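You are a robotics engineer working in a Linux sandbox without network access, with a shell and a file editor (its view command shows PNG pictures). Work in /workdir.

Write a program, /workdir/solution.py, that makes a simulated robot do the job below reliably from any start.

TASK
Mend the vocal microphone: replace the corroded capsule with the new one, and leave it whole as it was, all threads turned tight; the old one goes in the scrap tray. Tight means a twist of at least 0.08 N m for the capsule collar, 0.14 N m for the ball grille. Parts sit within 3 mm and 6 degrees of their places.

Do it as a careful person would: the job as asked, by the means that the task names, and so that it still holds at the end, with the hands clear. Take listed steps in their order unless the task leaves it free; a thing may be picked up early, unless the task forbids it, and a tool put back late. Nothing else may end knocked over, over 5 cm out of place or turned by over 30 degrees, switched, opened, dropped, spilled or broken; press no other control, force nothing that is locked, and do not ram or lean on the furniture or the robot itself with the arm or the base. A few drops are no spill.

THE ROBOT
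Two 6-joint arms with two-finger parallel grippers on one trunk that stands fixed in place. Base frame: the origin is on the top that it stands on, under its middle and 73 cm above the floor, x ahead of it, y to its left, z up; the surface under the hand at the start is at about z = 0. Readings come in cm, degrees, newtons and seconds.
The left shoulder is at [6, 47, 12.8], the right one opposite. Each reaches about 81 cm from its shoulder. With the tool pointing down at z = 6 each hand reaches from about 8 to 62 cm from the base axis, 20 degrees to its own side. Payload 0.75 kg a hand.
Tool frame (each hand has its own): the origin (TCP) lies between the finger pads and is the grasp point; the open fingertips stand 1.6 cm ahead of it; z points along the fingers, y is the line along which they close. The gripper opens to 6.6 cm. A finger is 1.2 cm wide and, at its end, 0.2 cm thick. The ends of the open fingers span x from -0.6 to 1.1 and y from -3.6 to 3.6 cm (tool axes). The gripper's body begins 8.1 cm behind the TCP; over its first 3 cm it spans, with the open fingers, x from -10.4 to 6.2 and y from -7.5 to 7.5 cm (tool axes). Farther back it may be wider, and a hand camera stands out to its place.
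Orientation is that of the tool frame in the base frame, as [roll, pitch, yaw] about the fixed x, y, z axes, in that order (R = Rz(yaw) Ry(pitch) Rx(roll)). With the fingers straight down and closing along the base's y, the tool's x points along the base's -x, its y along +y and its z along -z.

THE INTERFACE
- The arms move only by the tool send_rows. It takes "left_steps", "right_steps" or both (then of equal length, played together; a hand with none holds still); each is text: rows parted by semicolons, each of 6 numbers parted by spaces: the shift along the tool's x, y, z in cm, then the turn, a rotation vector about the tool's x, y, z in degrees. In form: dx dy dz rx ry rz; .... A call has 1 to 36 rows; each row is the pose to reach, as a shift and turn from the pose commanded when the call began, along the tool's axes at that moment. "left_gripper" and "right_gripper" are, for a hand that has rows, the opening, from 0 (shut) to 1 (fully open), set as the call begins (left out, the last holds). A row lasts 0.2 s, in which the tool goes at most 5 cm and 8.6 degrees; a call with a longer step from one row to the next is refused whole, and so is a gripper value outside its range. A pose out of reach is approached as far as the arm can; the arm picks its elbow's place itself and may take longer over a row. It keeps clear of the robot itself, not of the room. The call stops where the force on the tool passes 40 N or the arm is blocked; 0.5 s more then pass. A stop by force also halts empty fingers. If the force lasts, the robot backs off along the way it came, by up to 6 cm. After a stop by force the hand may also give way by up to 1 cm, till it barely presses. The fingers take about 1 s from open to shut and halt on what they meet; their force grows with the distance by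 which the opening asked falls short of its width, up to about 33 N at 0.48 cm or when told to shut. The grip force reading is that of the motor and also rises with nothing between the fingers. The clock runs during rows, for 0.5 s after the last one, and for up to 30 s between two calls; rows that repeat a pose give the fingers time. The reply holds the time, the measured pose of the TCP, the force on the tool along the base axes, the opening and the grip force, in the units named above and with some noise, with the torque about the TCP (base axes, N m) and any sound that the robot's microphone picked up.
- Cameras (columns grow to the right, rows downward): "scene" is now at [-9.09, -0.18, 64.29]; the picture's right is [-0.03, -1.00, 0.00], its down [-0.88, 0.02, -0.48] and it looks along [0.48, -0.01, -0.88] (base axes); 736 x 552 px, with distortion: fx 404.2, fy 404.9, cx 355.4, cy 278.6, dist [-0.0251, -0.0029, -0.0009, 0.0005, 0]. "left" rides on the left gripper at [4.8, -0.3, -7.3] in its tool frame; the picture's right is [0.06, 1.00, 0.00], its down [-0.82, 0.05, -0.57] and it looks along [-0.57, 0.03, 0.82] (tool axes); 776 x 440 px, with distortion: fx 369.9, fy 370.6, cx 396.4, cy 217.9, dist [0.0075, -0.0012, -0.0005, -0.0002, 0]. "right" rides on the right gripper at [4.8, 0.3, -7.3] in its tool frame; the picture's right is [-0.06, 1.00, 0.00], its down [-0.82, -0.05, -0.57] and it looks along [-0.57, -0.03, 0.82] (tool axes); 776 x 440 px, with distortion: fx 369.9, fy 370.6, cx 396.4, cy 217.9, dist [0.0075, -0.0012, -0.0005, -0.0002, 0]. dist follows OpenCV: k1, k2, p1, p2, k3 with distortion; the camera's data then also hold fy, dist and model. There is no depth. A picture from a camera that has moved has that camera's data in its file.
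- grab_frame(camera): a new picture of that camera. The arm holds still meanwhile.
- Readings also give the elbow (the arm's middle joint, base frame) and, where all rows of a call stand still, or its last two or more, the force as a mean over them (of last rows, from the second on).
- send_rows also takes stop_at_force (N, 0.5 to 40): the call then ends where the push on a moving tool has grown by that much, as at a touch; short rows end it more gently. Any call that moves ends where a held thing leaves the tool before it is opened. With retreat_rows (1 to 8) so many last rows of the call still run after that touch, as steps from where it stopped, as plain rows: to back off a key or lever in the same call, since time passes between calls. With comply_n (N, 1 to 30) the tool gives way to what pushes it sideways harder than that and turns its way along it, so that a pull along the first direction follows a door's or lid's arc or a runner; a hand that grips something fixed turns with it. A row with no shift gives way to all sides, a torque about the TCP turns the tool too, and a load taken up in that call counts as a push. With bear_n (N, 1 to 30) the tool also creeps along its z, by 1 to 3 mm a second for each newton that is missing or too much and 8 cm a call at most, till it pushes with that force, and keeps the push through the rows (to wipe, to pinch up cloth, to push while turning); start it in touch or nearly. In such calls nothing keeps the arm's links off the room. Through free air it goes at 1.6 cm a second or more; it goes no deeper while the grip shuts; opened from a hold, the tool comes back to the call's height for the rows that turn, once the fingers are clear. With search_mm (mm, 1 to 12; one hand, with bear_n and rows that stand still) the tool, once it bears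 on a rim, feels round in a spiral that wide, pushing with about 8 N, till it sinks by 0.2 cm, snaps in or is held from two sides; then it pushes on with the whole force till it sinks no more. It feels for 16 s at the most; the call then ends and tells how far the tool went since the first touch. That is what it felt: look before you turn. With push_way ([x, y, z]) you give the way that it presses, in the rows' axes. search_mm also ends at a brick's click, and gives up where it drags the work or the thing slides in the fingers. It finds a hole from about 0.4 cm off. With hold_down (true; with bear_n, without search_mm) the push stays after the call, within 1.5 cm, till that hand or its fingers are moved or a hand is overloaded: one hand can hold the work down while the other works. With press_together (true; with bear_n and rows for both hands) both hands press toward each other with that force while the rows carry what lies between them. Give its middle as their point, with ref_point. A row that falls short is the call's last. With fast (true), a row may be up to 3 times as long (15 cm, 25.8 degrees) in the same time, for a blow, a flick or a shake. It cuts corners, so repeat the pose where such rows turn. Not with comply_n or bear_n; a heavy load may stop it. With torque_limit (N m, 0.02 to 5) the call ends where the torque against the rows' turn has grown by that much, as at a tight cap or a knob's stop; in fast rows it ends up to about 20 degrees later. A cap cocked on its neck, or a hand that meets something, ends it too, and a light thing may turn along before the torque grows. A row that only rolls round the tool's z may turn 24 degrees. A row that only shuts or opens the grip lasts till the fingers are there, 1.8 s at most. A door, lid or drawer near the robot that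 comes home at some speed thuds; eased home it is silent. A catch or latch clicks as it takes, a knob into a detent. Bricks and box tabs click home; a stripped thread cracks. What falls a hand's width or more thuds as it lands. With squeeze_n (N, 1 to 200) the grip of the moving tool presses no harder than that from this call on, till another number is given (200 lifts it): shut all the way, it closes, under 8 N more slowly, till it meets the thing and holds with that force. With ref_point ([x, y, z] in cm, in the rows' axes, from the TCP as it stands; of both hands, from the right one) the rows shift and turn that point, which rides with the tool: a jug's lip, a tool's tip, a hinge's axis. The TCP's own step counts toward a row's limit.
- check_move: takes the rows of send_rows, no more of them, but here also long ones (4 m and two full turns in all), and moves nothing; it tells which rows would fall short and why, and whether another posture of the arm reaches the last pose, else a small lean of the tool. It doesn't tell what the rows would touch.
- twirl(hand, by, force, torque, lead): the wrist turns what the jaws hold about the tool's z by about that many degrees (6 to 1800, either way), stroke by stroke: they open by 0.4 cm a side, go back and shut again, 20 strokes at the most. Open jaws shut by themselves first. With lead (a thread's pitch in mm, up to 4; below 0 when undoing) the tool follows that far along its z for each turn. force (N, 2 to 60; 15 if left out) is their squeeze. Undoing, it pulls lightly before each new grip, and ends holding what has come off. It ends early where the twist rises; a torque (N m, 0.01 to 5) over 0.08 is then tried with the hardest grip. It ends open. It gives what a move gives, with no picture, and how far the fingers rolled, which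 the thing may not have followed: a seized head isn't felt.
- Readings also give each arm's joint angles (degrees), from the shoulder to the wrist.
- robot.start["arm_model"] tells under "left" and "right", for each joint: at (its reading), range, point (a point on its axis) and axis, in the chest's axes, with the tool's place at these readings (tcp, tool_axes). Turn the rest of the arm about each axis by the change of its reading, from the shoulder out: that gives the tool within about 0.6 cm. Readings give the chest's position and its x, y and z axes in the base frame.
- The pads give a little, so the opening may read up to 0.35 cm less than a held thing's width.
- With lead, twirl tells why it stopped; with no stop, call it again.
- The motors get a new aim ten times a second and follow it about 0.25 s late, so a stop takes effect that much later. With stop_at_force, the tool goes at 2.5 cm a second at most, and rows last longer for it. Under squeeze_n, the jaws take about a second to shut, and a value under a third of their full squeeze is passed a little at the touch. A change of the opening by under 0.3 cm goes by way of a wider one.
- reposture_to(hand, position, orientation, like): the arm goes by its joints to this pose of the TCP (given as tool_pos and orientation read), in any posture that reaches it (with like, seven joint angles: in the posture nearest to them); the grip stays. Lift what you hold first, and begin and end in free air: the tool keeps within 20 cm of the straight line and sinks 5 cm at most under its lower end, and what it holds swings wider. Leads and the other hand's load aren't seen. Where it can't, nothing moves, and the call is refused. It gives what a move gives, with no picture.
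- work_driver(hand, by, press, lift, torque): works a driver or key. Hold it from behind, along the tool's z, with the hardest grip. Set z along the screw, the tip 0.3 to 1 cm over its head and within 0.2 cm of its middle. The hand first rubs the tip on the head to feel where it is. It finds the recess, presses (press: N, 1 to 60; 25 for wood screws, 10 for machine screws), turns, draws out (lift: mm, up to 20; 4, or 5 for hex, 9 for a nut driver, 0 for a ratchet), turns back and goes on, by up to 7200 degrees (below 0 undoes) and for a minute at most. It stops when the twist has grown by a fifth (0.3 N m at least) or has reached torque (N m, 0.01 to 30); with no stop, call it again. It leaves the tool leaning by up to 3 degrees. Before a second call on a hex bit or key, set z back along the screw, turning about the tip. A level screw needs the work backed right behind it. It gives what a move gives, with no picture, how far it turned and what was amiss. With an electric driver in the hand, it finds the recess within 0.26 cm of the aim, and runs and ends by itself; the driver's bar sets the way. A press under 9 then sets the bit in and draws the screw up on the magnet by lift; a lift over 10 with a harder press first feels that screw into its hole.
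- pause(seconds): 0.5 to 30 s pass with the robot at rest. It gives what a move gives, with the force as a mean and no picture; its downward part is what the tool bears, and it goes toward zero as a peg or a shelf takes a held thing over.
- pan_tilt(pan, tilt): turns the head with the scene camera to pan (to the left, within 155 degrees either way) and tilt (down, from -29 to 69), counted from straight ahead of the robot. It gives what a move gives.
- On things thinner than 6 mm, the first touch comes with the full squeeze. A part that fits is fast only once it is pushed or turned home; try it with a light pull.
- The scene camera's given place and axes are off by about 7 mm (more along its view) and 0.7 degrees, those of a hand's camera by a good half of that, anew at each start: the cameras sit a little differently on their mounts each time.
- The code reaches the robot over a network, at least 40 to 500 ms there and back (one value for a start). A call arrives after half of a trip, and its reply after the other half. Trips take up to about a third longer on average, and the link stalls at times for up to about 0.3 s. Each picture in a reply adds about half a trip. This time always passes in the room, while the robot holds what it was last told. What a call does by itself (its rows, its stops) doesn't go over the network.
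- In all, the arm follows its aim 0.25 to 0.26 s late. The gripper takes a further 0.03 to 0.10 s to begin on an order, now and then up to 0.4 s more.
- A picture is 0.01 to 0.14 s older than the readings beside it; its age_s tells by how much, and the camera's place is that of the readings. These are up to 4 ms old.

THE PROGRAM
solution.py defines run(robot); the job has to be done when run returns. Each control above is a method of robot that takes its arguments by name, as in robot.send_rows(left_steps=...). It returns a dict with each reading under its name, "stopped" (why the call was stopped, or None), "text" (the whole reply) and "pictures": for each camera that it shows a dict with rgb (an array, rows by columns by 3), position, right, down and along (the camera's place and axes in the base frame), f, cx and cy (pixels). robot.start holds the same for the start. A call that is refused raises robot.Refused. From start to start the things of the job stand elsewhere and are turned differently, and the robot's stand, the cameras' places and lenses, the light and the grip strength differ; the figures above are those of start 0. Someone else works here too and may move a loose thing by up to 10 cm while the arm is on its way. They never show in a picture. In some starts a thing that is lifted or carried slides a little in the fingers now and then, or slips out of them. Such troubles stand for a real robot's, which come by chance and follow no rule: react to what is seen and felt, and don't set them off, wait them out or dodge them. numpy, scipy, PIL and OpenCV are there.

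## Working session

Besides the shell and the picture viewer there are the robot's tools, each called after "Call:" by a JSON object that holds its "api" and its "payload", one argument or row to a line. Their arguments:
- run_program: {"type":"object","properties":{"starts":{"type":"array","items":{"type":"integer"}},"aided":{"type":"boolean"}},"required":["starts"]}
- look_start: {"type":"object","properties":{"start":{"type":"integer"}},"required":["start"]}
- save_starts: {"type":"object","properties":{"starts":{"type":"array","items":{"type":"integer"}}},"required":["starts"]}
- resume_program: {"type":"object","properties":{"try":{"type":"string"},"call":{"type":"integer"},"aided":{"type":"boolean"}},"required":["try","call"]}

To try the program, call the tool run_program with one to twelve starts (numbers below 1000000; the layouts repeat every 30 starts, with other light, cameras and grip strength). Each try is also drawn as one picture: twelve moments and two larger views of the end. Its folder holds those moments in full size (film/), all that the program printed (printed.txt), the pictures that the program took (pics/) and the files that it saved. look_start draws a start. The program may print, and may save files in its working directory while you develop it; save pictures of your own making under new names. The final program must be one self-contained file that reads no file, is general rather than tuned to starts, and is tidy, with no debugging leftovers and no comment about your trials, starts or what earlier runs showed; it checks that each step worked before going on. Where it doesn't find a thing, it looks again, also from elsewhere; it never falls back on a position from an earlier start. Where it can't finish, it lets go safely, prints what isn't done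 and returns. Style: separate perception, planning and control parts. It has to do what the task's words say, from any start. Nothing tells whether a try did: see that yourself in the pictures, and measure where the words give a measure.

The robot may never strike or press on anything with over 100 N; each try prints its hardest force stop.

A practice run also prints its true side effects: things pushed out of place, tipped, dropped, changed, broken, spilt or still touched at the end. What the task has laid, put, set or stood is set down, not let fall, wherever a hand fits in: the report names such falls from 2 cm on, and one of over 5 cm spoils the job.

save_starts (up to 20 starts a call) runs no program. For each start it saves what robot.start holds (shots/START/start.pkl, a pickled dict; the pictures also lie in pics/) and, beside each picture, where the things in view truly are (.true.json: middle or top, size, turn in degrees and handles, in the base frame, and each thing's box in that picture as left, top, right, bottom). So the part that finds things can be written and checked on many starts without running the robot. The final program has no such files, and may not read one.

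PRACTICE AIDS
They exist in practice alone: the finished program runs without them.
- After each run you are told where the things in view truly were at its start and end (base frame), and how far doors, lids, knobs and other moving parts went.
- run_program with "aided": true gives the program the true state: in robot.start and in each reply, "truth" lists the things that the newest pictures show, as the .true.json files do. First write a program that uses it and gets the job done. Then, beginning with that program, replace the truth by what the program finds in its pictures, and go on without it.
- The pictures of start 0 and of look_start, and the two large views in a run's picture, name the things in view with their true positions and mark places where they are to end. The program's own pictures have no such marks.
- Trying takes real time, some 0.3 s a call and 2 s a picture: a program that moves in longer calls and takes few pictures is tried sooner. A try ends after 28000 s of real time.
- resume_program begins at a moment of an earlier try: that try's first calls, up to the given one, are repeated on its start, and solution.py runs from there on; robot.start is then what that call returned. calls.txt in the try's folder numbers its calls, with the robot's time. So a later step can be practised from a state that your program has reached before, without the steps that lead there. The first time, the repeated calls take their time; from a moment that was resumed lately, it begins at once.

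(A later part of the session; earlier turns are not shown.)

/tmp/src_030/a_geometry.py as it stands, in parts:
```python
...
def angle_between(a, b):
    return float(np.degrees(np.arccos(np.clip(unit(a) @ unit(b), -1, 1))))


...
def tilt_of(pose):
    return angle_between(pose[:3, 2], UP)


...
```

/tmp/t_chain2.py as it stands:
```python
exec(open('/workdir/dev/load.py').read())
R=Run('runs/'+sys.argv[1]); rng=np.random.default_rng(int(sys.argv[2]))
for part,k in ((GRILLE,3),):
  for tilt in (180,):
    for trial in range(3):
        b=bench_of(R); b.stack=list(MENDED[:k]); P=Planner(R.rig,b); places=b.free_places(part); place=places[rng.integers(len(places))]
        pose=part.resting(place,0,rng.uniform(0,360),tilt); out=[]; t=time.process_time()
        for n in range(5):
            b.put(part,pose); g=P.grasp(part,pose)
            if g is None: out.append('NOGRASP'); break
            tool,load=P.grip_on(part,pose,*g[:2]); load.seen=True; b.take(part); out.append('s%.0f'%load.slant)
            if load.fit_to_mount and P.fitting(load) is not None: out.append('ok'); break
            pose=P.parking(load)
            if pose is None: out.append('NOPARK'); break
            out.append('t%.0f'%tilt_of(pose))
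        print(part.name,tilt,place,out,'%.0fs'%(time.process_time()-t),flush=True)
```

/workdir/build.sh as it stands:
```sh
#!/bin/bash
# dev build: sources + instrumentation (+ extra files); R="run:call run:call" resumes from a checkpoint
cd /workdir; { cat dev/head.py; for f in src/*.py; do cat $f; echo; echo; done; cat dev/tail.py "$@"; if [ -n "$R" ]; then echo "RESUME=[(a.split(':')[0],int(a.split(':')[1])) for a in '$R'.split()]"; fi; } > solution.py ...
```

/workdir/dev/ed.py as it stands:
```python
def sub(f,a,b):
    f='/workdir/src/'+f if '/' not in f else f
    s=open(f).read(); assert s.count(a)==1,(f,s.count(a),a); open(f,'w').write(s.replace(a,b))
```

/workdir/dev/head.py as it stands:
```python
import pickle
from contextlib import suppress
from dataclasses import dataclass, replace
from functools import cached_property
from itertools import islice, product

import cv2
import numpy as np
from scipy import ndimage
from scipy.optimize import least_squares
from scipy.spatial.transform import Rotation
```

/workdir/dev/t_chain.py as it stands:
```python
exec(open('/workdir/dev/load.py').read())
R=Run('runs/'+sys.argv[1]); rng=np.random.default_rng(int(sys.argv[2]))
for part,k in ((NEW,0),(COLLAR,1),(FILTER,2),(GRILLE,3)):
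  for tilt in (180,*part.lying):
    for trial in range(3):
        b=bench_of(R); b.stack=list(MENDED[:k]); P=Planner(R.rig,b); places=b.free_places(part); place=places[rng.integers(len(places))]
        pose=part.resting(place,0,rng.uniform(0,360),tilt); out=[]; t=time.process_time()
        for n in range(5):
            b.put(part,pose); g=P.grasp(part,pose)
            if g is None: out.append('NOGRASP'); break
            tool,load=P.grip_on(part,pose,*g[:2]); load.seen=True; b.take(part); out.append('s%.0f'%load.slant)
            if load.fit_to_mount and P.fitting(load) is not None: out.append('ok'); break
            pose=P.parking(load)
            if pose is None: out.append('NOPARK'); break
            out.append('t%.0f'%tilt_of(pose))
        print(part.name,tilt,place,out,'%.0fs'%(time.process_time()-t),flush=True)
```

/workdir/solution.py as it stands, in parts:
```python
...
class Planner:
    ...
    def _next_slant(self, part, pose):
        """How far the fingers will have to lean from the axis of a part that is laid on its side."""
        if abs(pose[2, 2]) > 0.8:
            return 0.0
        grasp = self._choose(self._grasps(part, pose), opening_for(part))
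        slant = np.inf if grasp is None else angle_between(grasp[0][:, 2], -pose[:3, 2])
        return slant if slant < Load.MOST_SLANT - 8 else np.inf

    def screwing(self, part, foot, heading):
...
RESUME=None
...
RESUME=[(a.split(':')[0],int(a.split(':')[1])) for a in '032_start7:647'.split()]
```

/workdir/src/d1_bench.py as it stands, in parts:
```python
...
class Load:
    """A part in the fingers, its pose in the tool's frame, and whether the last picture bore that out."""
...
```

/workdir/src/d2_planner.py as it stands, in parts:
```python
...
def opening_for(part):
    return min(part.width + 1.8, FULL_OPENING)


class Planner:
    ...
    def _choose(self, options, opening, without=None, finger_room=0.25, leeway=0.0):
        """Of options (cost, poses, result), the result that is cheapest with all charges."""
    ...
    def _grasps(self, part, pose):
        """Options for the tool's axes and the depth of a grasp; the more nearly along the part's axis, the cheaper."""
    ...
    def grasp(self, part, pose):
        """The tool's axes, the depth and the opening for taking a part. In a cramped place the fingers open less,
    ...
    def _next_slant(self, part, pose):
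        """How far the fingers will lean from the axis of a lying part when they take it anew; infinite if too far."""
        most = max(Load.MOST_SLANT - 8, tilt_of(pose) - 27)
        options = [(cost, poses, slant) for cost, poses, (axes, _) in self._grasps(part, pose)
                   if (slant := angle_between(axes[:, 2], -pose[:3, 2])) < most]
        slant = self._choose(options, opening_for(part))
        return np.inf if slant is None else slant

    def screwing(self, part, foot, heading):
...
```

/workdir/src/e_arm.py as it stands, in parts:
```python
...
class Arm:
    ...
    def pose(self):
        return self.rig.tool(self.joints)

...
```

```bash
cd /workdir && python3 - <<'E'
import sys; sys.path.insert(0,'dev')
from ed import sub
sub('d2_planner.py','''        most = max(Load.MOST_SLANT - 8, tilt_of(pose) - 27)
        options = [(cost, poses, slant) for cost, poses, (axes, _) in self._grasps(part, pose)
                   if (slant := angle_between(axes[:, 2], -pose[:3, 2])) < most]
        slant = self._choose(options, opening_for(part))
        return np.inf if slant is None else slant
''','''        grasp = self._choose(self._grasps(part, pose), opening_for(part))
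        slant = np.inf if grasp is None else angle_between(grasp[0][:, 2], -pose[:3, 2])
        return slant if slant < max(Load.MOST_SLANT - 8, tilt_of(pose) - 10) - 17 * (tilt_of(pose) < 100) * (tilt_of(pose) > 77) and False else slant
''')
s=open('src/d2_planner.py').read()
a=s.index("        return slant if slant < max(Load"); b=s.index("\n",a)
s=s[:a]+"        return slant if slant < (Load.MOST_SLANT - 8 if tilt_of(pose) < 100 else tilt_of(pose) - 10) else np.inf"+s[b:]
open('src/d2_planner.py','w').write(s)
E
grep -n -A8 "def _next_slant" src/d2_planner.py
(timeout 560 python3 dev/t_chain.py 031_start25 1 > /tmp/c1.txt 2>&1 &  timeout 560 python3 /tmp/t_chain2.py 031_start17 2 > /tmp/c2.txt 2>&1; wait); cat /tmp/c1.txt /tmp/c2.txt
```

```text
158:    def _next_slant(self, part, pose):
159-        """How far the fingers will lean from the axis of a lying part when they take it anew; infinite if too far."""
160-        grasp = self._choose(self._grasps(part, pose), opening_for(part))
161-        slant = np.inf if grasp is None else angle_between(grasp[0][:, 2], -pose[:3, 2])
162-        return slant if slant < (Load.MOST_SLANT - 8 if tilt_of(pose) < 100 else tilt_of(pose) - 10) else np.inf
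163-
164-    def screwing(self, part, foot, heading):
165-        """The tool's pose for rolling a part on the microphone. The pads reach only just past the axis of the roll."""
166-        return self.bench.on_mic(foot + part.waist + part.depth, heading) @ frame(axes=FINGERS_DOWN) @ frame((-0.1, 0, 0))
new capsule 180 [ 9. 28.] ['s132', 't94', 's52', 'ok'] 22s
new capsule 180 [-6. 18.] ['s132', 't94', 's52', 'ok'] 19s
new capsule 180 [22. 37.] ['s132', 't94', 's52', 'ok'] 20s
new capsule 94 [26. 41.] ['s106', 't94', 's46', 'ok'] 13s
new capsule 94 [ 9. 24.] ['s88', 't94', 's46', 'ok'] 10s
new capsule 94 [22. 37.] ['s106', 't94', 's64', 'ok'] 11s
capsule collar 180 [ 9. 17.] ['s132', 't92', 's50', 'ok'] 10s
capsule collar 180 [13. 18.] ['s132', 't92', 's50', 'ok'] 9s
capsule collar 180 [22. 37.] ['s132', 't92', 's50', 'ok'] 9s
capsule collar 92 [19. 25.] ['s80', 't92', 's44', 'ok'] 5s
capsule collar 92 [10. 20.] ['s44', 'ok'] 0s
capsule collar 92 [22. 27.] ['s80', 't92', 's44', 'ok'] 6s
pop filter 180 [23. 40.] ['s132', 't90', 's66', 'ok'] 7s
pop filter 180 [ 7. 21.] ['s132', 't90', 's66', 'ok'] 8s
pop filter 180 [23. 15.] ['s132', 't90', 's66', 'ok'] 8s
pop filter 90 [15. 25.] ['s54', 'ok'] 0s
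pop filter 90 [-14.  12.] ['s60', 'ok'] 0s
pop filter 90 [26. 41.] ['s90', 't90', 's48', 'ok'] 7s
ball grille 180 [ 2. 26.] ['s132', 't118', 's88', 't77', 's47', 'ok'] 54s
ball grille 180 [ 9. 24.] ['s132', 't118', 's88', 't77', 's47', 'ok'] 53s
ball grille 180 [24. 12.] ['s132', 't118', 's88', 't77', 's47', 'ok'] 48s
ball grille 77 [-6. 18.] ['s29', 'ok'] 0s
ball grille 77 [22. 27.] ['s29', 'ok'] 0s
ball grille 77 [-13.  18.] ['s29', 'ok'] 0s
ball grille 118 [16. 28.] ['s70', 'ok'] 0s
ball grille 118 [17. 18.] ['s70', 'ok'] 0s
ball grille 118 [ 6. 25.] ['s70', 'ok'] 0s
ball grille 155 [23. 15.] ['s155', 't118', 's88', 't77', 's47', 'ok'] 11s
ball grille 155 [12. 23.] ['s143', 't118', 's88', 't77', 's47', 'ok'] 9s
ball grille 155 [-9. 17.] ['s131', 't118', 's88', 't77', 's47', 'ok'] 49s
ball grille 180 [-5. 22.] ['s132', 't118', 's76', 't77', 's29', 'ok'] 70s
ball grille 180 [ 7. 21.] ['s132', 't118', 's76', 't77', 's29', 'ok'] 63s
ball grille 180 [11. 28.] ['s132', 't118', 's76', 't77', 's29', 'ok'] 69s
```

```bash
cd /workdir && ./build.sh && tail -3 solution.py | cut -c1-150 && grep -c "^RESUME=\[" solution.py
```

```text
    pickle.dump(_S.get('ck'),open('ck.pkl','wb'))
    s0=_S['rec'].start; st={k:v for k,v in s0.items() if k!='pictures'}; st['pictures']={'left':{**s0['pictures']['left'],'rgb':None}}
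    pickle.dump(dict(start=st,log=_S['log'],views=_S['views'],fits=_S['fits'],errors=J.arm.rig.errors,mic=J.bench.mic,relief=J.bench.relief,tray=J.ben
0
```

Call:
{"api": "run_program", "payload": {
  "starts": [309,310,311,312,313,314,318,319,323,324,326,328],
  "aided": true
}}

```text
start 309: the program ran to its end; ended at 1009 s after 689 calls; force stops 0; side effects: none; picture: runs/040_start309/film.png
truly, at the start (base frame, cm): new capsule middle [18.0, 25.7, 2.0], turned -86.0 degrees; ball grille middle [14.8, 5.0, 15.1], turned -90.0 degrees; scrap tray top [14.3, -9.2, 0.4], turned -84.0 degrees; diffuser leaflet middle [51.7, -47.0, 13.3], turned -90.0 degrees; extra long block middle [35.8, -30.5, 5.3], turned -91.0 degrees; microphone leaflet middle [41.1, 8.3, 13.3], turned -87.0 degrees; diffuser frame middle [22.3, -47.0, 1.6], turned -90.0 degrees; short block middle [27.8, -30.5, 1.5], turned -91.0 degrees; long block middle [19.8, -30.5, 4.0], turned -83.0 degrees; extra long block middle [27.8, -22.5, 5.3], turned -85.0 degrees; capsule stand middle [11.8, 18.0, 1.3], turned -90.0 degrees; medium block middle [19.8, -63.5, 2.8], turned -99.0 degrees; short block middle [35.8, -22.5, 1.5], turned -94.0 degrees; long block middle [19.8, -22.5, 4.0], turned -94.0 degrees; short block middle [11.8, -30.5, 1.5], turned -83.0 degrees
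truly, at the end (base frame, cm): ball grille middle [14.8, 5.0, 15.1], turned -43.0 degrees; corroded capsule middle [14.4, -9.6, 2.4], turned -89.0 degrees; scrap tray top [14.3, -9.3, 0.4], turned -84.0 degrees; diffuser leaflet middle [51.7, -47.0, 13.3], turned -90.0 degrees; capsule stand middle [11.8, 18.0, 1.3], turned -90.0 degrees; extra long block middle [35.8, -30.5, 5.3], turned -91.0 degrees; microphone leaflet middle [41.1, 8.3, 13.3], turned -87.0 degrees; diffuser frame middle [22.3, -47.0, 1.6], turned -90.0 degrees; short block middle [27.8, -30.5, 1.5], turned -91.0 degrees; long block middle [19.8, -30.5, 4.0], turned -83.0 degrees; extra long block middle [27.8, -22.5, 5.3], turned -85.0 degrees; medium block middle [19.8, -63.5, 2.8], turned -99.0 degrees; short block middle [35.8, -22.5, 1.5], turned -94.0 degrees; scrap tray middle [14.3, -9.3, 1.4], turned -84.0 degrees; long block middle [19.8, -22.5, 4.0], turned -94.0 degrees; short block middle [11.8, -30.5, 1.5], turned -83.0 degrees
689 The microphone is mended and the corroded capsule is in the scrap tray.
689 END real 811s cpu 39s ['new', 'collar', 'filter', 'grille'] True

start 310: the program ran to its end; ended at 1015 s after 702 calls; force stops 0; side effects: none; picture: runs/040_start310/film.png
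truly, at the start (base frame, cm): new capsule middle [27.1, 7.6, 2.0], turned 25.0 degrees; ball grille middle [19.8, 0.0, 15.1], turned -90.0 degrees; scrap tray top [23.1, -12.6, 0.4], turned 138.0 degrees; extra long block middle [40.8, -35.5, 5.3], turned -91.0 degrees; diffuser leaflet middle [56.7, -52.0, 13.3], turned -90.0 degrees; capsule stand middle [16.8, 13.0, 1.3], turned -90.0 degrees; short block middle [32.8, -35.5, 1.5], turned -91.0 degrees; diffuser frame middle [27.3, -52.0, 1.6], turned -90.0 degrees; microphone leaflet middle [45.1, -1.8, 13.3], turned -89.0 degrees; long block middle [24.8, -35.5, 4.0], turned -83.0 degrees; extra long block middle [32.8, -27.5, 5.3], turned -85.0 degrees; short block middle [40.8, -27.5, 1.5], turned -94.0 degrees; long block middle [24.8, -27.5, 4.0], turned -94.0 degrees; medium block middle [24.8, -68.5, 2.8], turned -99.0 degrees; scrap tray middle [23.1, -12.6, 1.4], turned 138.0 degrees; short block middle [16.8, -35.5, 1.5], turned -83.0 degrees
truly, at the end (base frame, cm): ball grille middle [19.8, 0.0, 15.1], turned -15.0 degrees; corroded capsule middle [22.3, -10.1, 1.4], turned 157.0 degrees; scrap tray top [23.1, -12.6, 0.4], turned 138.0 degrees; capsule stand middle [16.8, 13.0, 1.3], turned -90.0 degrees; extra long block middle [40.8, -35.5, 5.3], turned -91.0 degrees; diffuser leaflet middle [56.7, -52.0, 13.3], turned -90.0 degrees; short block middle [32.8, -35.5, 1.5], turned -91.0 degrees; diffuser frame middle [27.3, -52.0, 1.6], turned -90.0 degrees; long block middle [24.8, -35.5, 4.0], turned -83.0 degrees; extra long block middle [32.8, -27.5, 5.3], turned -85.0 degrees; short block middle [40.8, -27.5, 1.5], turned -94.0 degrees; long block middle [24.8, -27.5, 4.0], turned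 -94.0 degrees; medium block middle [24.8, -68.5, 2.8], turned -99.0 degrees; short block middle [16.8, -35.5, 1.5], turned -83.0 degrees; medium block middle [16.8, -27.5, 2.8], turned -88.0 degrees; microphone leaflet middle [45.1, -1.8, 13.3], turned -89.0 degrees
702 The microphone is mended and the corroded capsule is in the scrap tray.
702 END real 799s cpu 36s ['new', 'collar', 'filter', 'grille'] True

start 311: the program ran to its end; ended at 862 s after 694 calls; force stops 0; side effects: none; picture: runs/040_start311/film.png
truly, at the start (base frame, cm): new capsule middle [20.0, 28.4, 2.0], turned -58.0 degrees; ball grille middle [19.8, 10.0, 15.1], turned -90.0 degrees; diffuser frame middle [27.3, -42.0, 1.6], turned -90.0 degrees; medium block middle [24.8, -58.5, 2.8], turned -99.0 degrees; diffuser leaflet middle [56.7, -42.0, 13.3], turned -90.0 degrees; long block middle [24.8, -25.5, 4.0], turned -83.0 degrees; extra long block middle [40.8, -25.5, 5.3], turned -91.0 degrees; short block middle [32.8, -25.5, 1.5], turned -91.0 degrees; microphone leaflet middle [47.3, 18.7, 13.3], turned -84.0 degrees; short block middle [16.8, -25.5, 1.5], turned -83.0 degrees; extra long block middle [32.8, -17.5, 5.3], turned -85.0 degrees; long block middle [24.8, -17.5, 4.0], turned -94.0 degrees; capsule stand middle [16.8, 23.0, 1.3], turned -90.0 degrees; medium block middle [16.8, -17.5, 2.8], turned -88.0 degrees
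truly, at the end (base frame, cm): ball grille middle [19.8, 10.0, 15.1], turned 3.0 degrees; corroded capsule middle [28.5, 10.6, 2.4], turned -60.0 degrees; scrap tray top [28.5, 10.6, 0.4], turned 89.0 degrees; capsule stand middle [16.8, 23.0, 1.3], turned -90.0 degrees; scrap tray middle [28.5, 10.6, 1.4], turned 89.0 degrees; diffuser frame middle [27.3, -42.0, 1.6], turned -90.0 degrees; medium block middle [24.8, -58.5, 2.8], turned -99.0 degrees; microphone leaflet middle [47.3, 18.7, 13.3], turned -84.0 degrees; diffuser leaflet middle [56.7, -42.0, 13.3], turned -90.0 degrees; long block middle [24.8, -25.5, 4.0], turned -83.0 degrees; extra long block middle [40.8, -25.5, 5.3], turned -91.0 degrees; short block middle [32.8, -25.5, 1.5], turned -91.0 degrees; short block middle [16.8, -25.5, 1.5], turned -83.0 degrees; extra long block middle [32.8, -17.5, 5.3], turned -85.0 degrees; long block middle [24.8, -17.5, 4.0], turned -94.0 degrees; medium block middle [16.8, -17.5, 2.8], turned -88.0 degrees
694 The microphone is mended and the corroded capsule is in the scrap tray.
694 END real 742s cpu 33s ['new', 'collar', 'filter', 'grille'] True

start 312: the program ran to its end; ended at 878 s after 702 calls; force stops 0; side effects: none; picture: runs/040_start312/film.png
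truly, at the start (base frame, cm): new capsule middle [26.3, 23.4, 2.0], turned -20.0 degrees; ball grille middle [19.8, 10.0, 15.1], turned -90.0 degrees; scrap tray top [12.8, 3.0, 0.4], turned -53.0 degrees; diffuser leaflet middle [56.7, -42.0, 13.3], turned -90.0 degrees; diffuser frame middle [27.3, -42.0, 1.6], turned -90.0 degrees; extra long block middle [40.8, -25.5, 5.3], turned -91.0 degrees; medium block middle [24.8, -58.5, 2.8], turned -99.0 degrees; short block middle [32.8, -25.5, 1.5], turned -91.0 degrees; long block middle [24.8, -25.5, 4.0], turned -83.0 degrees; microphone leaflet middle [50.8, 14.0, 13.3], turned -78.0 degrees; capsule stand middle [16.8, 23.0, 1.3], turned -90.0 degrees; extra long block middle [32.8, -17.5, 5.3], turned -85.0 degrees; short block middle [40.8, -17.5, 1.5], turned -94.0 degrees; long block middle [24.8, -17.5, 4.0], turned -94.0 degrees; short block middle [16.8, -25.5, 1.5], turned -83.0 degrees
truly, at the end (base frame, cm): ball grille middle [19.8, 10.0, 15.1], turned -2.0 degrees; corroded capsule middle [13.0, 3.0, 2.4], turned -131.0 degrees; scrap tray top [12.8, 3.0, 0.4], turned -53.0 degrees; capsule stand middle [16.8, 23.0, 1.3], turned -90.0 degrees; diffuser leaflet middle [56.7, -42.0, 13.3], turned -90.0 degrees; diffuser frame middle [27.3, -42.0, 1.6], turned -90.0 degrees; scrap tray middle [12.8, 3.0, 1.4], turned -53.0 degrees; extra long block middle [40.8, -25.5, 5.3], turned -91.0 degrees; medium block middle [24.8, -58.5, 2.8], turned -99.0 degrees; short block middle [32.8, -25.5, 1.5], turned -91.0 degrees; long block middle [24.8, -25.5, 4.0], turned -83.0 degrees; microphone leaflet middle [50.8, 14.0, 13.3], turned -78.0 degrees; extra long block middle [32.8, -17.5, 5.3], turned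 -85.0 degrees; short block middle [40.8, -17.5, 1.5], turned -94.0 degrees; long block middle [24.8, -17.5, 4.0], turned -94.0 degrees; short block middle [16.8, -25.5, 1.5], turned -83.0 degrees
702 The microphone is mended and the corroded capsule is in the scrap tray.
702 END real 743s cpu 36s ['new', 'collar', 'filter', 'grille'] True

start 313: the program ran to its end; ended at 987 s after 694 calls; force stops 0; side effects: none; picture: runs/040_start313/film.png
truly, at the start (base frame, cm): new capsule middle [27.4, 10.5, 2.0], turned -162.0 degrees; ball grille middle [19.8, 0.0, 15.1], turned -90.0 degrees; scrap tray top [18.8, -12.5, 0.4], turned -81.0 degrees; microphone leaflet middle [44.7, -1.0, 13.3], turned -95.0 degrees; long block middle [24.8, -35.5, 4.0], turned -83.0 degrees; extra long block middle [40.8, -35.5, 5.3], turned -91.0 degrees; diffuser frame middle [27.3, -52.0, 1.6], turned -90.0 degrees; capsule stand middle [16.8, 13.0, 1.3], turned -90.0 degrees; short block middle [32.8, -35.5, 1.5], turned -91.0 degrees; extra long block middle [32.8, -27.5, 5.3], turned -85.0 degrees; long block middle [24.8, -27.5, 4.0], turned -94.0 degrees; short block middle [16.8, -35.5, 1.5], turned -83.0 degrees; diffuser leaflet middle [56.7, -52.0, 13.3], turned -90.0 degrees; medium block middle [24.8, -68.5, 2.8], turned -99.0 degrees; medium block middle [16.8, -27.5, 2.8], turned -88.0 degrees; short block middle [40.8, -27.5, 1.5], turned -94.0 degrees
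truly, at the end (base frame, cm): ball grille middle [19.8, 0.0, 15.1], turned 1.0 degrees; corroded capsule middle [18.3, -9.9, 1.4], turned 169.0 degrees; scrap tray top [18.8, -12.6, 0.4], turned -81.0 degrees; capsule stand middle [16.8, 13.0, 1.3], turned -90.0 degrees; long block middle [24.8, -35.5, 4.0], turned -83.0 degrees; extra long block middle [40.8, -35.5, 5.3], turned -91.0 degrees; diffuser frame middle [27.3, -52.0, 1.6], turned -90.0 degrees; short block middle [32.8, -35.5, 1.5], turned -91.0 degrees; extra long block middle [32.8, -27.5, 5.3], turned -85.0 degrees; long block middle [24.8, -27.5, 4.0], turned -94.0 degrees; short block middle [16.8, -35.5, 1.5], turned -83.0 degrees; diffuser leaflet middle [56.7, -52.0, 13.3], turned -90.0 degrees; medium block middle [24.8, -68.5, 2.8], turned -99.0 degrees; medium block middle [16.8, -27.5, 2.8], turned -88.0 degrees; short block middle [40.8, -27.5, 1.5], turned -94.0 degrees; microphone leaflet middle [44.7, -1.0, 13.3], turned -95.0 degrees
322 Setback: the new capsule isn't where it was
694 The microphone is mended and the corroded capsule is in the scrap tray.
694 END real 786s cpu 48s ['new', 'collar', 'filter', 'grille'] True

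start 314: the program ran to its end; ended at 1097 s after 717 calls; force stops 0; side effects: none; picture: runs/040_start314/film.png
truly, at the start (base frame, cm): new capsule middle [9.4, 25.0, 2.0], turned 157.0 degrees; ball grille middle [14.8, 5.0, 15.1], turned -90.0 degrees; scrap tray top [24.6, 3.0, 0.4], turned -37.0 degrees; diffuser leaflet middle [51.7, -47.0, 13.3], turned -90.0 degrees; extra long block middle [35.8, -30.5, 5.3], turned -91.0 degrees; diffuser frame middle [22.3, -47.0, 1.6], turned -90.0 degrees; short block middle [27.8, -30.5, 1.5], turned -91.0 degrees; microphone leaflet middle [48.0, 12.9, 13.3], turned -79.0 degrees; long block middle [19.8, -30.5, 4.0], turned -83.0 degrees; extra long block middle [27.8, -22.5, 5.3], turned -85.0 degrees; medium block middle [19.8, -63.5, 2.8], turned -99.0 degrees; capsule stand middle [11.8, 18.0, 1.3], turned -90.0 degrees; short block middle [35.8, -22.5, 1.5], turned -94.0 degrees; long block middle [19.8, -22.5, 4.0], turned -94.0 degrees; short block middle [11.8, -30.5, 1.5], turned -83.0 degrees; scrap tray middle [24.6, 3.0, 1.4], turned -37.0 degrees
truly, at the end (base frame, cm): ball grille middle [14.8, 5.0, 15.1], turned -55.0 degrees; corroded capsule middle [24.6, 2.9, 2.4], turned -75.0 degrees; scrap tray top [24.7, 2.8, 0.4], turned -37.0 degrees; diffuser leaflet middle [51.7, -47.0, 13.3], turned -90.0 degrees; capsule stand middle [11.8, 18.0, 1.3], turned -90.0 degrees; extra long block middle [35.8, -30.5, 5.3], turned -91.0 degrees; scrap tray middle [24.7, 2.8, 1.4], turned -37.0 degrees; diffuser frame middle [22.3, -47.0, 1.6], turned -90.0 degrees; short block middle [27.8, -30.5, 1.5], turned -91.0 degrees; microphone leaflet middle [48.0, 12.9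, 13.3], turned -79.0 degrees; long block middle [19.8, -30.5, 4.0], turned -83.0 degrees; extra long block middle [27.8, -22.5, 5.3], turned -85.0 degrees; medium block middle [19.8, -63.5, 2.8], turned -99.0 degrees; short block middle [35.8, -22.5, 1.5], turned -94.0 degrees; long block middle [19.8, -22.5, 4.0], turned -94.0 degrees; short block middle [11.8, -30.5, 1.5], turned -83.0 degrees
717 The microphone is mended and the corroded capsule is in the scrap tray.
717 END real 828s cpu 38s ['new', 'collar', 'filter', 'grille'] True

start 318: the program ran to its end; ended at 1123 s after 686 calls; force stops 0; side effects: none; picture: runs/040_start318/film.png
truly, at the start (base frame, cm): new capsule middle [4.6, 23.1, 2.0], turned 29.0 degrees; ball grille middle [14.8, 5.0, 15.1], turned -90.0 degrees; scrap tray top [25.3, -3.9, 0.4], turned 56.0 degrees; diffuser leaflet middle [51.7, -47.0, 13.3], turned -90.0 degrees; diffuser frame middle [22.3, -47.0, 1.6], turned -90.0 degrees; extra long block middle [35.8, -30.5, 5.3], turned -91.0 degrees; long block middle [19.8, -30.5, 4.0], turned -83.0 degrees; microphone leaflet middle [44.4, 12.6, 13.3], turned -88.0 degrees; short block middle [27.8, -30.5, 1.5], turned -91.0 degrees; extra long block middle [27.8, -22.5, 5.3], turned -85.0 degrees; long block middle [19.8, -22.5, 4.0], turned -94.0 degrees; short block middle [11.8, -30.5, 1.5], turned -83.0 degrees; short block middle [35.8, -22.5, 1.5], turned -94.0 degrees; capsule stand middle [11.8, 18.0, 1.3], turned -90.0 degrees; medium block middle [11.8, -22.5, 2.8], turned -88.0 degrees
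truly, at the end (base frame, cm): ball grille middle [14.8, 5.0, 15.1], turned -42.0 degrees; corroded capsule middle [25.4, -4.0, 2.4], turned -45.0 degrees; scrap tray top [25.3, -3.9, 0.4], turned 56.0 degrees; capsule stand middle [11.8, 18.0, 1.3], turned -90.0 degrees; microphone leaflet middle [44.4, 12.6, 13.3], turned -88.0 degrees; diffuser leaflet middle [51.7, -47.0, 13.3], turned -90.0 degrees; diffuser frame middle [22.3, -47.0, 1.6], turned -90.0 degrees; extra long block middle [35.8, -30.5, 5.3], turned -91.0 degrees; long block middle [19.8, -30.5, 4.0], turned -83.0 degrees; short block middle [27.8, -30.5, 1.5], turned -91.0 degrees; scrap tray middle [25.3, -3.9, 1.4], turned 56.0 degrees; extra long block middle [27.8, -22.5, 5.3], turned -85.0 degrees; long block middle [19.8, -22.5, 4.0], turned -94.0 degrees; short block middle [11.8, -30.5, 1.5], turned -83.0 degrees; short block middle [35.8, -22.5, 1.5], turned -94.0 degrees; medium block middle [11.8, -22.5, 2.8], turned -88.0 degrees
686 The microphone is mended and the corroded capsule is in the scrap tray.
686 END real 863s cpu 39s ['new', 'collar', 'filter', 'grille'] True

start 319: the program ran to its end; ended at 1035 s after 765 calls; force stops 0; side effects: none; picture: runs/040_start319/film.png
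truly, at the start (base frame, cm): new capsule middle [15.2, 32.3, 2.0], turned -10.0 degrees; ball grille middle [19.8, 10.0, 15.1], turned -90.0 degrees; scrap tray top [13.5, 0.6, 0.4], turned -125.0 degrees; diffuser leaflet middle [56.7, -42.0, 13.3], turned -90.0 degrees; diffuser frame middle [27.3, -42.0, 1.6], turned -90.0 degrees; extra long block middle [40.8, -25.5, 5.3], turned -91.0 degrees; short block middle [32.8, -25.5, 1.5], turned -91.0 degrees; long block middle [24.8, -25.5, 4.0], turned -83.0 degrees; capsule stand middle [16.8, 23.0, 1.3], turned -90.0 degrees; extra long block middle [32.8, -17.5, 5.3], turned -85.0 degrees; short block middle [40.8, -17.5, 1.5], turned -94.0 degrees; long block middle [24.8, -17.5, 4.0], turned -94.0 degrees; short block middle [16.8, -25.5, 1.5], turned -83.0 degrees
truly, at the end (base frame, cm): ball grille middle [19.8, 10.0, 15.1], turned 3.0 degrees; corroded capsule middle [13.5, 0.4, 2.4], turned -90.0 degrees; scrap tray top [13.5, 0.6, 0.4], turned -125.0 degrees; capsule stand middle [16.8, 23.0, 1.3], turned -90.0 degrees; diffuser leaflet middle [56.7, -42.0, 13.3], turned -90.0 degrees; diffuser frame middle [27.3, -42.0, 1.6], turned -90.0 degrees; extra long block middle [40.8, -25.5, 5.3], turned -91.0 degrees; scrap tray middle [13.5, 0.6, 1.4], turned -125.0 degrees; short block middle [32.8, -25.5, 1.5], turned -91.0 degrees; long block middle [24.8, -25.5, 4.0], turned -83.0 degrees; extra long block middle [32.8, -17.5, 5.3], turned -85.0 degrees; microphone leaflet middle [53.3, 11.0, 13.3], turned -82.0 degrees; short block middle [40.8, -17.5, 1.5], turned -94.0 degrees; long block middle [24.8, -17.5, 4.0], turned -94.0 degrees; short block middle [16.8, -25.5, 1.5], turned -83.0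 degrees
314 Setback: the new capsule isn't where it was
765 The microphone is mended and the corroded capsule is in the scrap tray.
765 END real 855s cpu 55s ['new', 'collar', 'filter', 'grille'] True

start 323: the program ran to its end; ended at 1078 s after 698 calls; force stops 0; side effects: none; picture: runs/040_start323/film.png
truly, at the start (base frame, cm): new capsule middle [9.5, 16.1, 2.0], turned 95.0 degrees; ball grille middle [19.8, 10.0, 15.1], turned -90.0 degrees; scrap tray top [13.3, -2.8, 0.4], turned -117.0 degrees; diffuser frame middle [27.3, -42.0, 1.6], turned -90.0 degrees; medium block middle [24.8, -58.5, 2.8], turned -99.0 degrees; capsule stand middle [16.8, 23.0, 1.3], turned -90.0 degrees; diffuser leaflet middle [56.7, -42.0, 13.3], turned -90.0 degrees; long block middle [24.8, -25.5, 4.0], turned -83.0 degrees; extra long block middle [40.8, -25.5, 5.3], turned -91.0 degrees; short block middle [32.8, -25.5, 1.5], turned -91.0 degrees; short block middle [16.8, -25.5, 1.5], turned -83.0 degrees; extra long block middle [32.8, -17.5, 5.3], turned -85.0 degrees; long block middle [24.8, -17.5, 4.0], turned -94.0 degrees; microphone leaflet middle [48.0, 9.2, 13.3], turned -86.0 degrees; medium block middle [16.8, -17.5, 2.8], turned -88.0 degrees; short block middle [40.8, -17.5, 1.5], turned -94.0 degrees
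truly, at the end (base frame, cm): ball grille middle [19.8, 10.0, 15.1], turned 15.0 degrees; corroded capsule middle [13.4, -2.9, 2.4], turned -90.0 degrees; scrap tray top [13.3, -2.9, 0.4], turned -117.0 degrees; capsule stand middle [16.8, 23.0, 1.3], turned -90.0 degrees; diffuser frame middle [27.3, -42.0, 1.6], turned -90.0 degrees; medium block middle [24.8, -58.5, 2.8], turned -99.0 degrees; scrap tray middle [13.3, -2.9, 1.4], turned -117.0 degrees; diffuser leaflet middle [56.7, -42.0, 13.3], turned -90.0 degrees; long block middle [24.8, -25.5, 4.0], turned -83.0 degrees; extra long block middle [40.8, -25.5, 5.3], turned -91.0 degrees; microphone leaflet middle [48.0, 9.2, 13.3], turned -86.0 degrees; short block middle [32.8, -25.5, 1.5], turned -91.0 degrees; short block middle [16.8, -25.5, 1.5], turned -83.0 degrees; extra long block middle [32.8, -17.5, 5.3], turned -85.0 degrees; long block middle [24.8, -17.5, 4.0], turned -94.0 degrees; medium block middle [16.8, -17.5, 2.8], turned -88.0 degrees
353 Setback: the capsule collar isn't where it was
698 The microphone is mended and the corroded capsule is in the scrap tray.
698 END real 842s cpu 40s ['new', 'collar', 'filter', 'grille'] True

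start 324: the program ran to its end; ended at 1147 s after 786 calls; force stops 0; side effects: none; picture: runs/040_start324/film.png
truly, at the start (base frame, cm): new capsule middle [27.1, 11.2, 2.0], turned 70.0 degrees; ball grille middle [19.8, 0.0, 15.1], turned -90.0 degrees; scrap tray top [25.5, -13.3, 0.4], turned -63.0 degrees; extra long block middle [40.8, -35.5, 5.3], turned -91.0 degrees; diffuser leaflet middle [56.7, -52.0, 13.3], turned -90.0 degrees; capsule stand middle [16.8, 13.0, 1.3], turned -90.0 degrees; microphone leaflet middle [48.8, 7.0, 13.3], turned -91.0 degrees; short block middle [32.8, -35.5, 1.5], turned -91.0 degrees; diffuser frame middle [27.3, -52.0, 1.6], turned -90.0 degrees; long block middle [24.8, -35.5, 4.0], turned -83.0 degrees; extra long block middle [32.8, -27.5, 5.3], turned -85.0 degrees; short block middle [40.8, -27.5, 1.5], turned -94.0 degrees; long block middle [24.8, -27.5, 4.0], turned -94.0 degrees; medium block middle [24.8, -68.5, 2.8], turned -99.0 degrees; scrap tray middle [25.5, -13.3, 1.4], turned -63.0 degrees; short block middle [16.8, -35.5, 1.5], turned -83.0 degrees
truly, at the end (base frame, cm): ball grille middle [19.8, 0.0, 15.1], turned -104.0 degrees; corroded capsule middle [25.6, -11.1, 1.4], turned 160.0 degrees; scrap tray top [25.5, -13.4, 0.4], turned -63.0 degrees; capsule stand middle [16.8, 13.0, 1.3], turned -90.0 degrees; extra long block middle [40.8, -35.5, 5.3], turned -91.0 degrees; diffuser leaflet middle [56.7, -52.0, 13.3], turned -90.0 degrees; short block middle [32.8, -35.5, 1.5], turned -91.0 degrees; diffuser frame middle [27.3, -52.0, 1.6], turned -90.0 degrees; long block middle [24.8, -35.5, 4.0], turned -83.0 degrees; extra long block middle [32.8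, -27.5, 5.3], turned -85.0 degrees; short block middle [40.8, -27.5, 1.5], turned -94.0 degrees; long block middle [24.8, -27.5, 4.0], turned -94.0 degrees; medium block middle [24.8, -68.5, 2.8], turned -99.0 degrees; short block middle [16.8, -35.5, 1.5], turned -83.0 degrees; microphone leaflet middle [48.8, 7.0, 13.3], turned -91.0 degrees; medium block middle [16.8, -27.5, 2.8], turned -88.0 degrees
410 Setback: stopped in row 1 (left hand): the held thing left the tool; the commanded pose is now the measured one
786 The microphone is mended and the corroded capsule is in the scrap tray.
786 END real 907s cpu 43s ['new', 'collar', 'filter', 'grille'] True

start 326: the program ran to its end; ended at 910 s after 769 calls; force stops 0; side effects: none; picture: runs/040_start326/film.png
truly, at the start (base frame, cm): new capsule middle [9.7, 15.0, 2.0], turned 134.0 degrees; ball grille middle [19.8, 0.0, 15.1], turned -90.0 degrees; scrap tray top [16.0, -16.7, 0.4], turned -119.0 degrees; extra long block middle [40.8, -35.5, 5.3], turned -91.0 degrees; diffuser leaflet middle [56.7, -52.0, 13.3], turned -90.0 degrees; capsule stand middle [16.8, 13.0, 1.3], turned -90.0 degrees; short block middle [32.8, -35.5, 1.5], turned -91.0 degrees; diffuser frame middle [27.3, -52.0, 1.6], turned -90.0 degrees; long block middle [24.8, -35.5, 4.0], turned -83.0 degrees; extra long block middle [32.8, -27.5, 5.3], turned -85.0 degrees; microphone leaflet middle [50.3, 6.5, 13.3], turned -101.0 degrees; short block middle [40.8, -27.5, 1.5], turned -94.0 degrees; long block middle [24.8, -27.5, 4.0], turned -94.0 degrees; short block middle [16.8, -35.5, 1.5], turned -83.0 degrees; medium block middle [16.8, -27.5, 2.8], turned -88.0 degrees; scrap tray middle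 [16.0, -16.7, 1.4], turned -119.0 degrees
truly, at the end (base frame, cm): ball grille middle [19.8, 0.0, 15.1], turned -87.0 degrees; corroded capsule middle [16.6, -16.4, 1.4], turned 55.0 degrees; scrap tray top [16.0, -16.7, 0.4], turned -119.0 degrees; capsule stand middle [16.8, 13.0, 1.3], turned -90.0 degrees; extra long block middle [40.8, -35.5, 5.3], turned -91.0 degrees; diffuser leaflet middle [56.7, -52.0, 13.3], turned -90.0 degrees; short block middle [32.8, -35.5, 1.5], turned -91.0 degrees; diffuser frame middle [27.3, -52.0, 1.6], turned -90.0 degrees; long block middle [24.8, -35.5, 4.0], turned -83.0 degrees; extra long block middle [32.8, -27.5, 5.3], turned -85.0 degrees; short block middle [40.8, -27.5, 1.5], turned -94.0 degrees; long block middle [24.8, -27.5, 4.0], turned -94.0 degrees; medium block middle [24.8, -68.5, 2.8], turned -99.0 degrees; short block middle [16.8, -35.5, 1.5], turned -83.0 degrees; microphone leaflet middle [50.3, 6.5, 13.3], turned -101.0 degrees; medium block middle [16.8, -27.5, 2.8], turned -88.0 degrees
769 The microphone is mended and the corroded capsule is in the scrap tray.
769 END real 792s cpu 38s ['new', 'collar', 'filter', 'grille'] True

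start 328: the program ran to its end; ended at 915 s after 675 calls; force stops 0; side effects: none; picture: runs/040_start328/film.png
truly, at the start (base frame, cm): new capsule middle [22.9, 22.4, 2.0], turned -139.0 degrees; ball grille middle [19.8, 10.0, 15.1], turned -90.0 degrees; scrap tray top [15.2, -2.1, 0.4], turned -107.0 degrees; diffuser frame middle [27.3, -42.0, 1.6], turned -90.0 degrees; medium block middle [24.8, -58.5, 2.8], turned -99.0 degrees; diffuser leaflet middle [56.7, -42.0, 13.3], turned -90.0 degrees; long block middle [24.8, -25.5, 4.0], turned -83.0 degrees; extra long block middle [40.8, -25.5, 5.3], turned -91.0 degrees; short block middle [32.8, -25.5, 1.5], turned -91.0 degrees; short block middle [16.8, -25.5, 1.5], turned -83.0 degrees; extra long block middle [32.8, -17.5, 5.3], turned -85.0 degrees; capsule stand middle [16.8, 23.0, 1.3], turned -90.0 degrees; long block middle [24.8, -17.5, 4.0], turned -94.0 degrees; microphone leaflet middle [44.3, 11.5, 13.3], turned -85.0 degrees; medium block middle [16.8, -17.5, 2.8], turned -88.0 degrees; short block middle [40.8, -17.5, 1.5], turned -94.0 degrees
truly, at the end (base frame, cm): ball grille middle [19.8, 10.0, 15.1], turned -16.0 degrees; corroded capsule middle [15.2, -1.9, 2.4], turned -89.0 degrees; scrap tray top [15.2, -2.1, 0.4], turned -107.0 degrees; capsule stand middle [16.8, 23.0, 1.3], turned -90.0 degrees; diffuser frame middle [27.3, -42.0, 1.6], turned -90.0 degrees; microphone leaflet middle [44.3, 11.5, 13.3], turned -85.0 degrees; medium block middle [24.8, -58.5, 2.8], turned -99.0 degrees; scrap tray middle [15.2, -2.1, 1.4], turned -107.0 degrees; diffuser leaflet middle [56.7, -42.0, 13.3], turned -90.0 degrees; long block middle [24.8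, -25.5, 4.0], turned -83.0 degrees; extra long block middle [40.8, -25.5, 5.3], turned -91.0 degrees; short block middle [32.8, -25.5, 1.5], turned -91.0 degrees; short block middle [16.8, -25.5, 1.5], turned -83.0 degrees; extra long block middle [32.8, -17.5, 5.3], turned -85.0 degrees; long block middle [24.8, -17.5, 4.0], turned -94.0 degrees; medium block middle [16.8, -17.5, 2.8], turned -88.0 degrees
675 The microphone is mended and the corroded capsule is in the scrap tray.
675 END real 762s cpu 34s ['new', 'collar', 'filter', 'grille'] True
```

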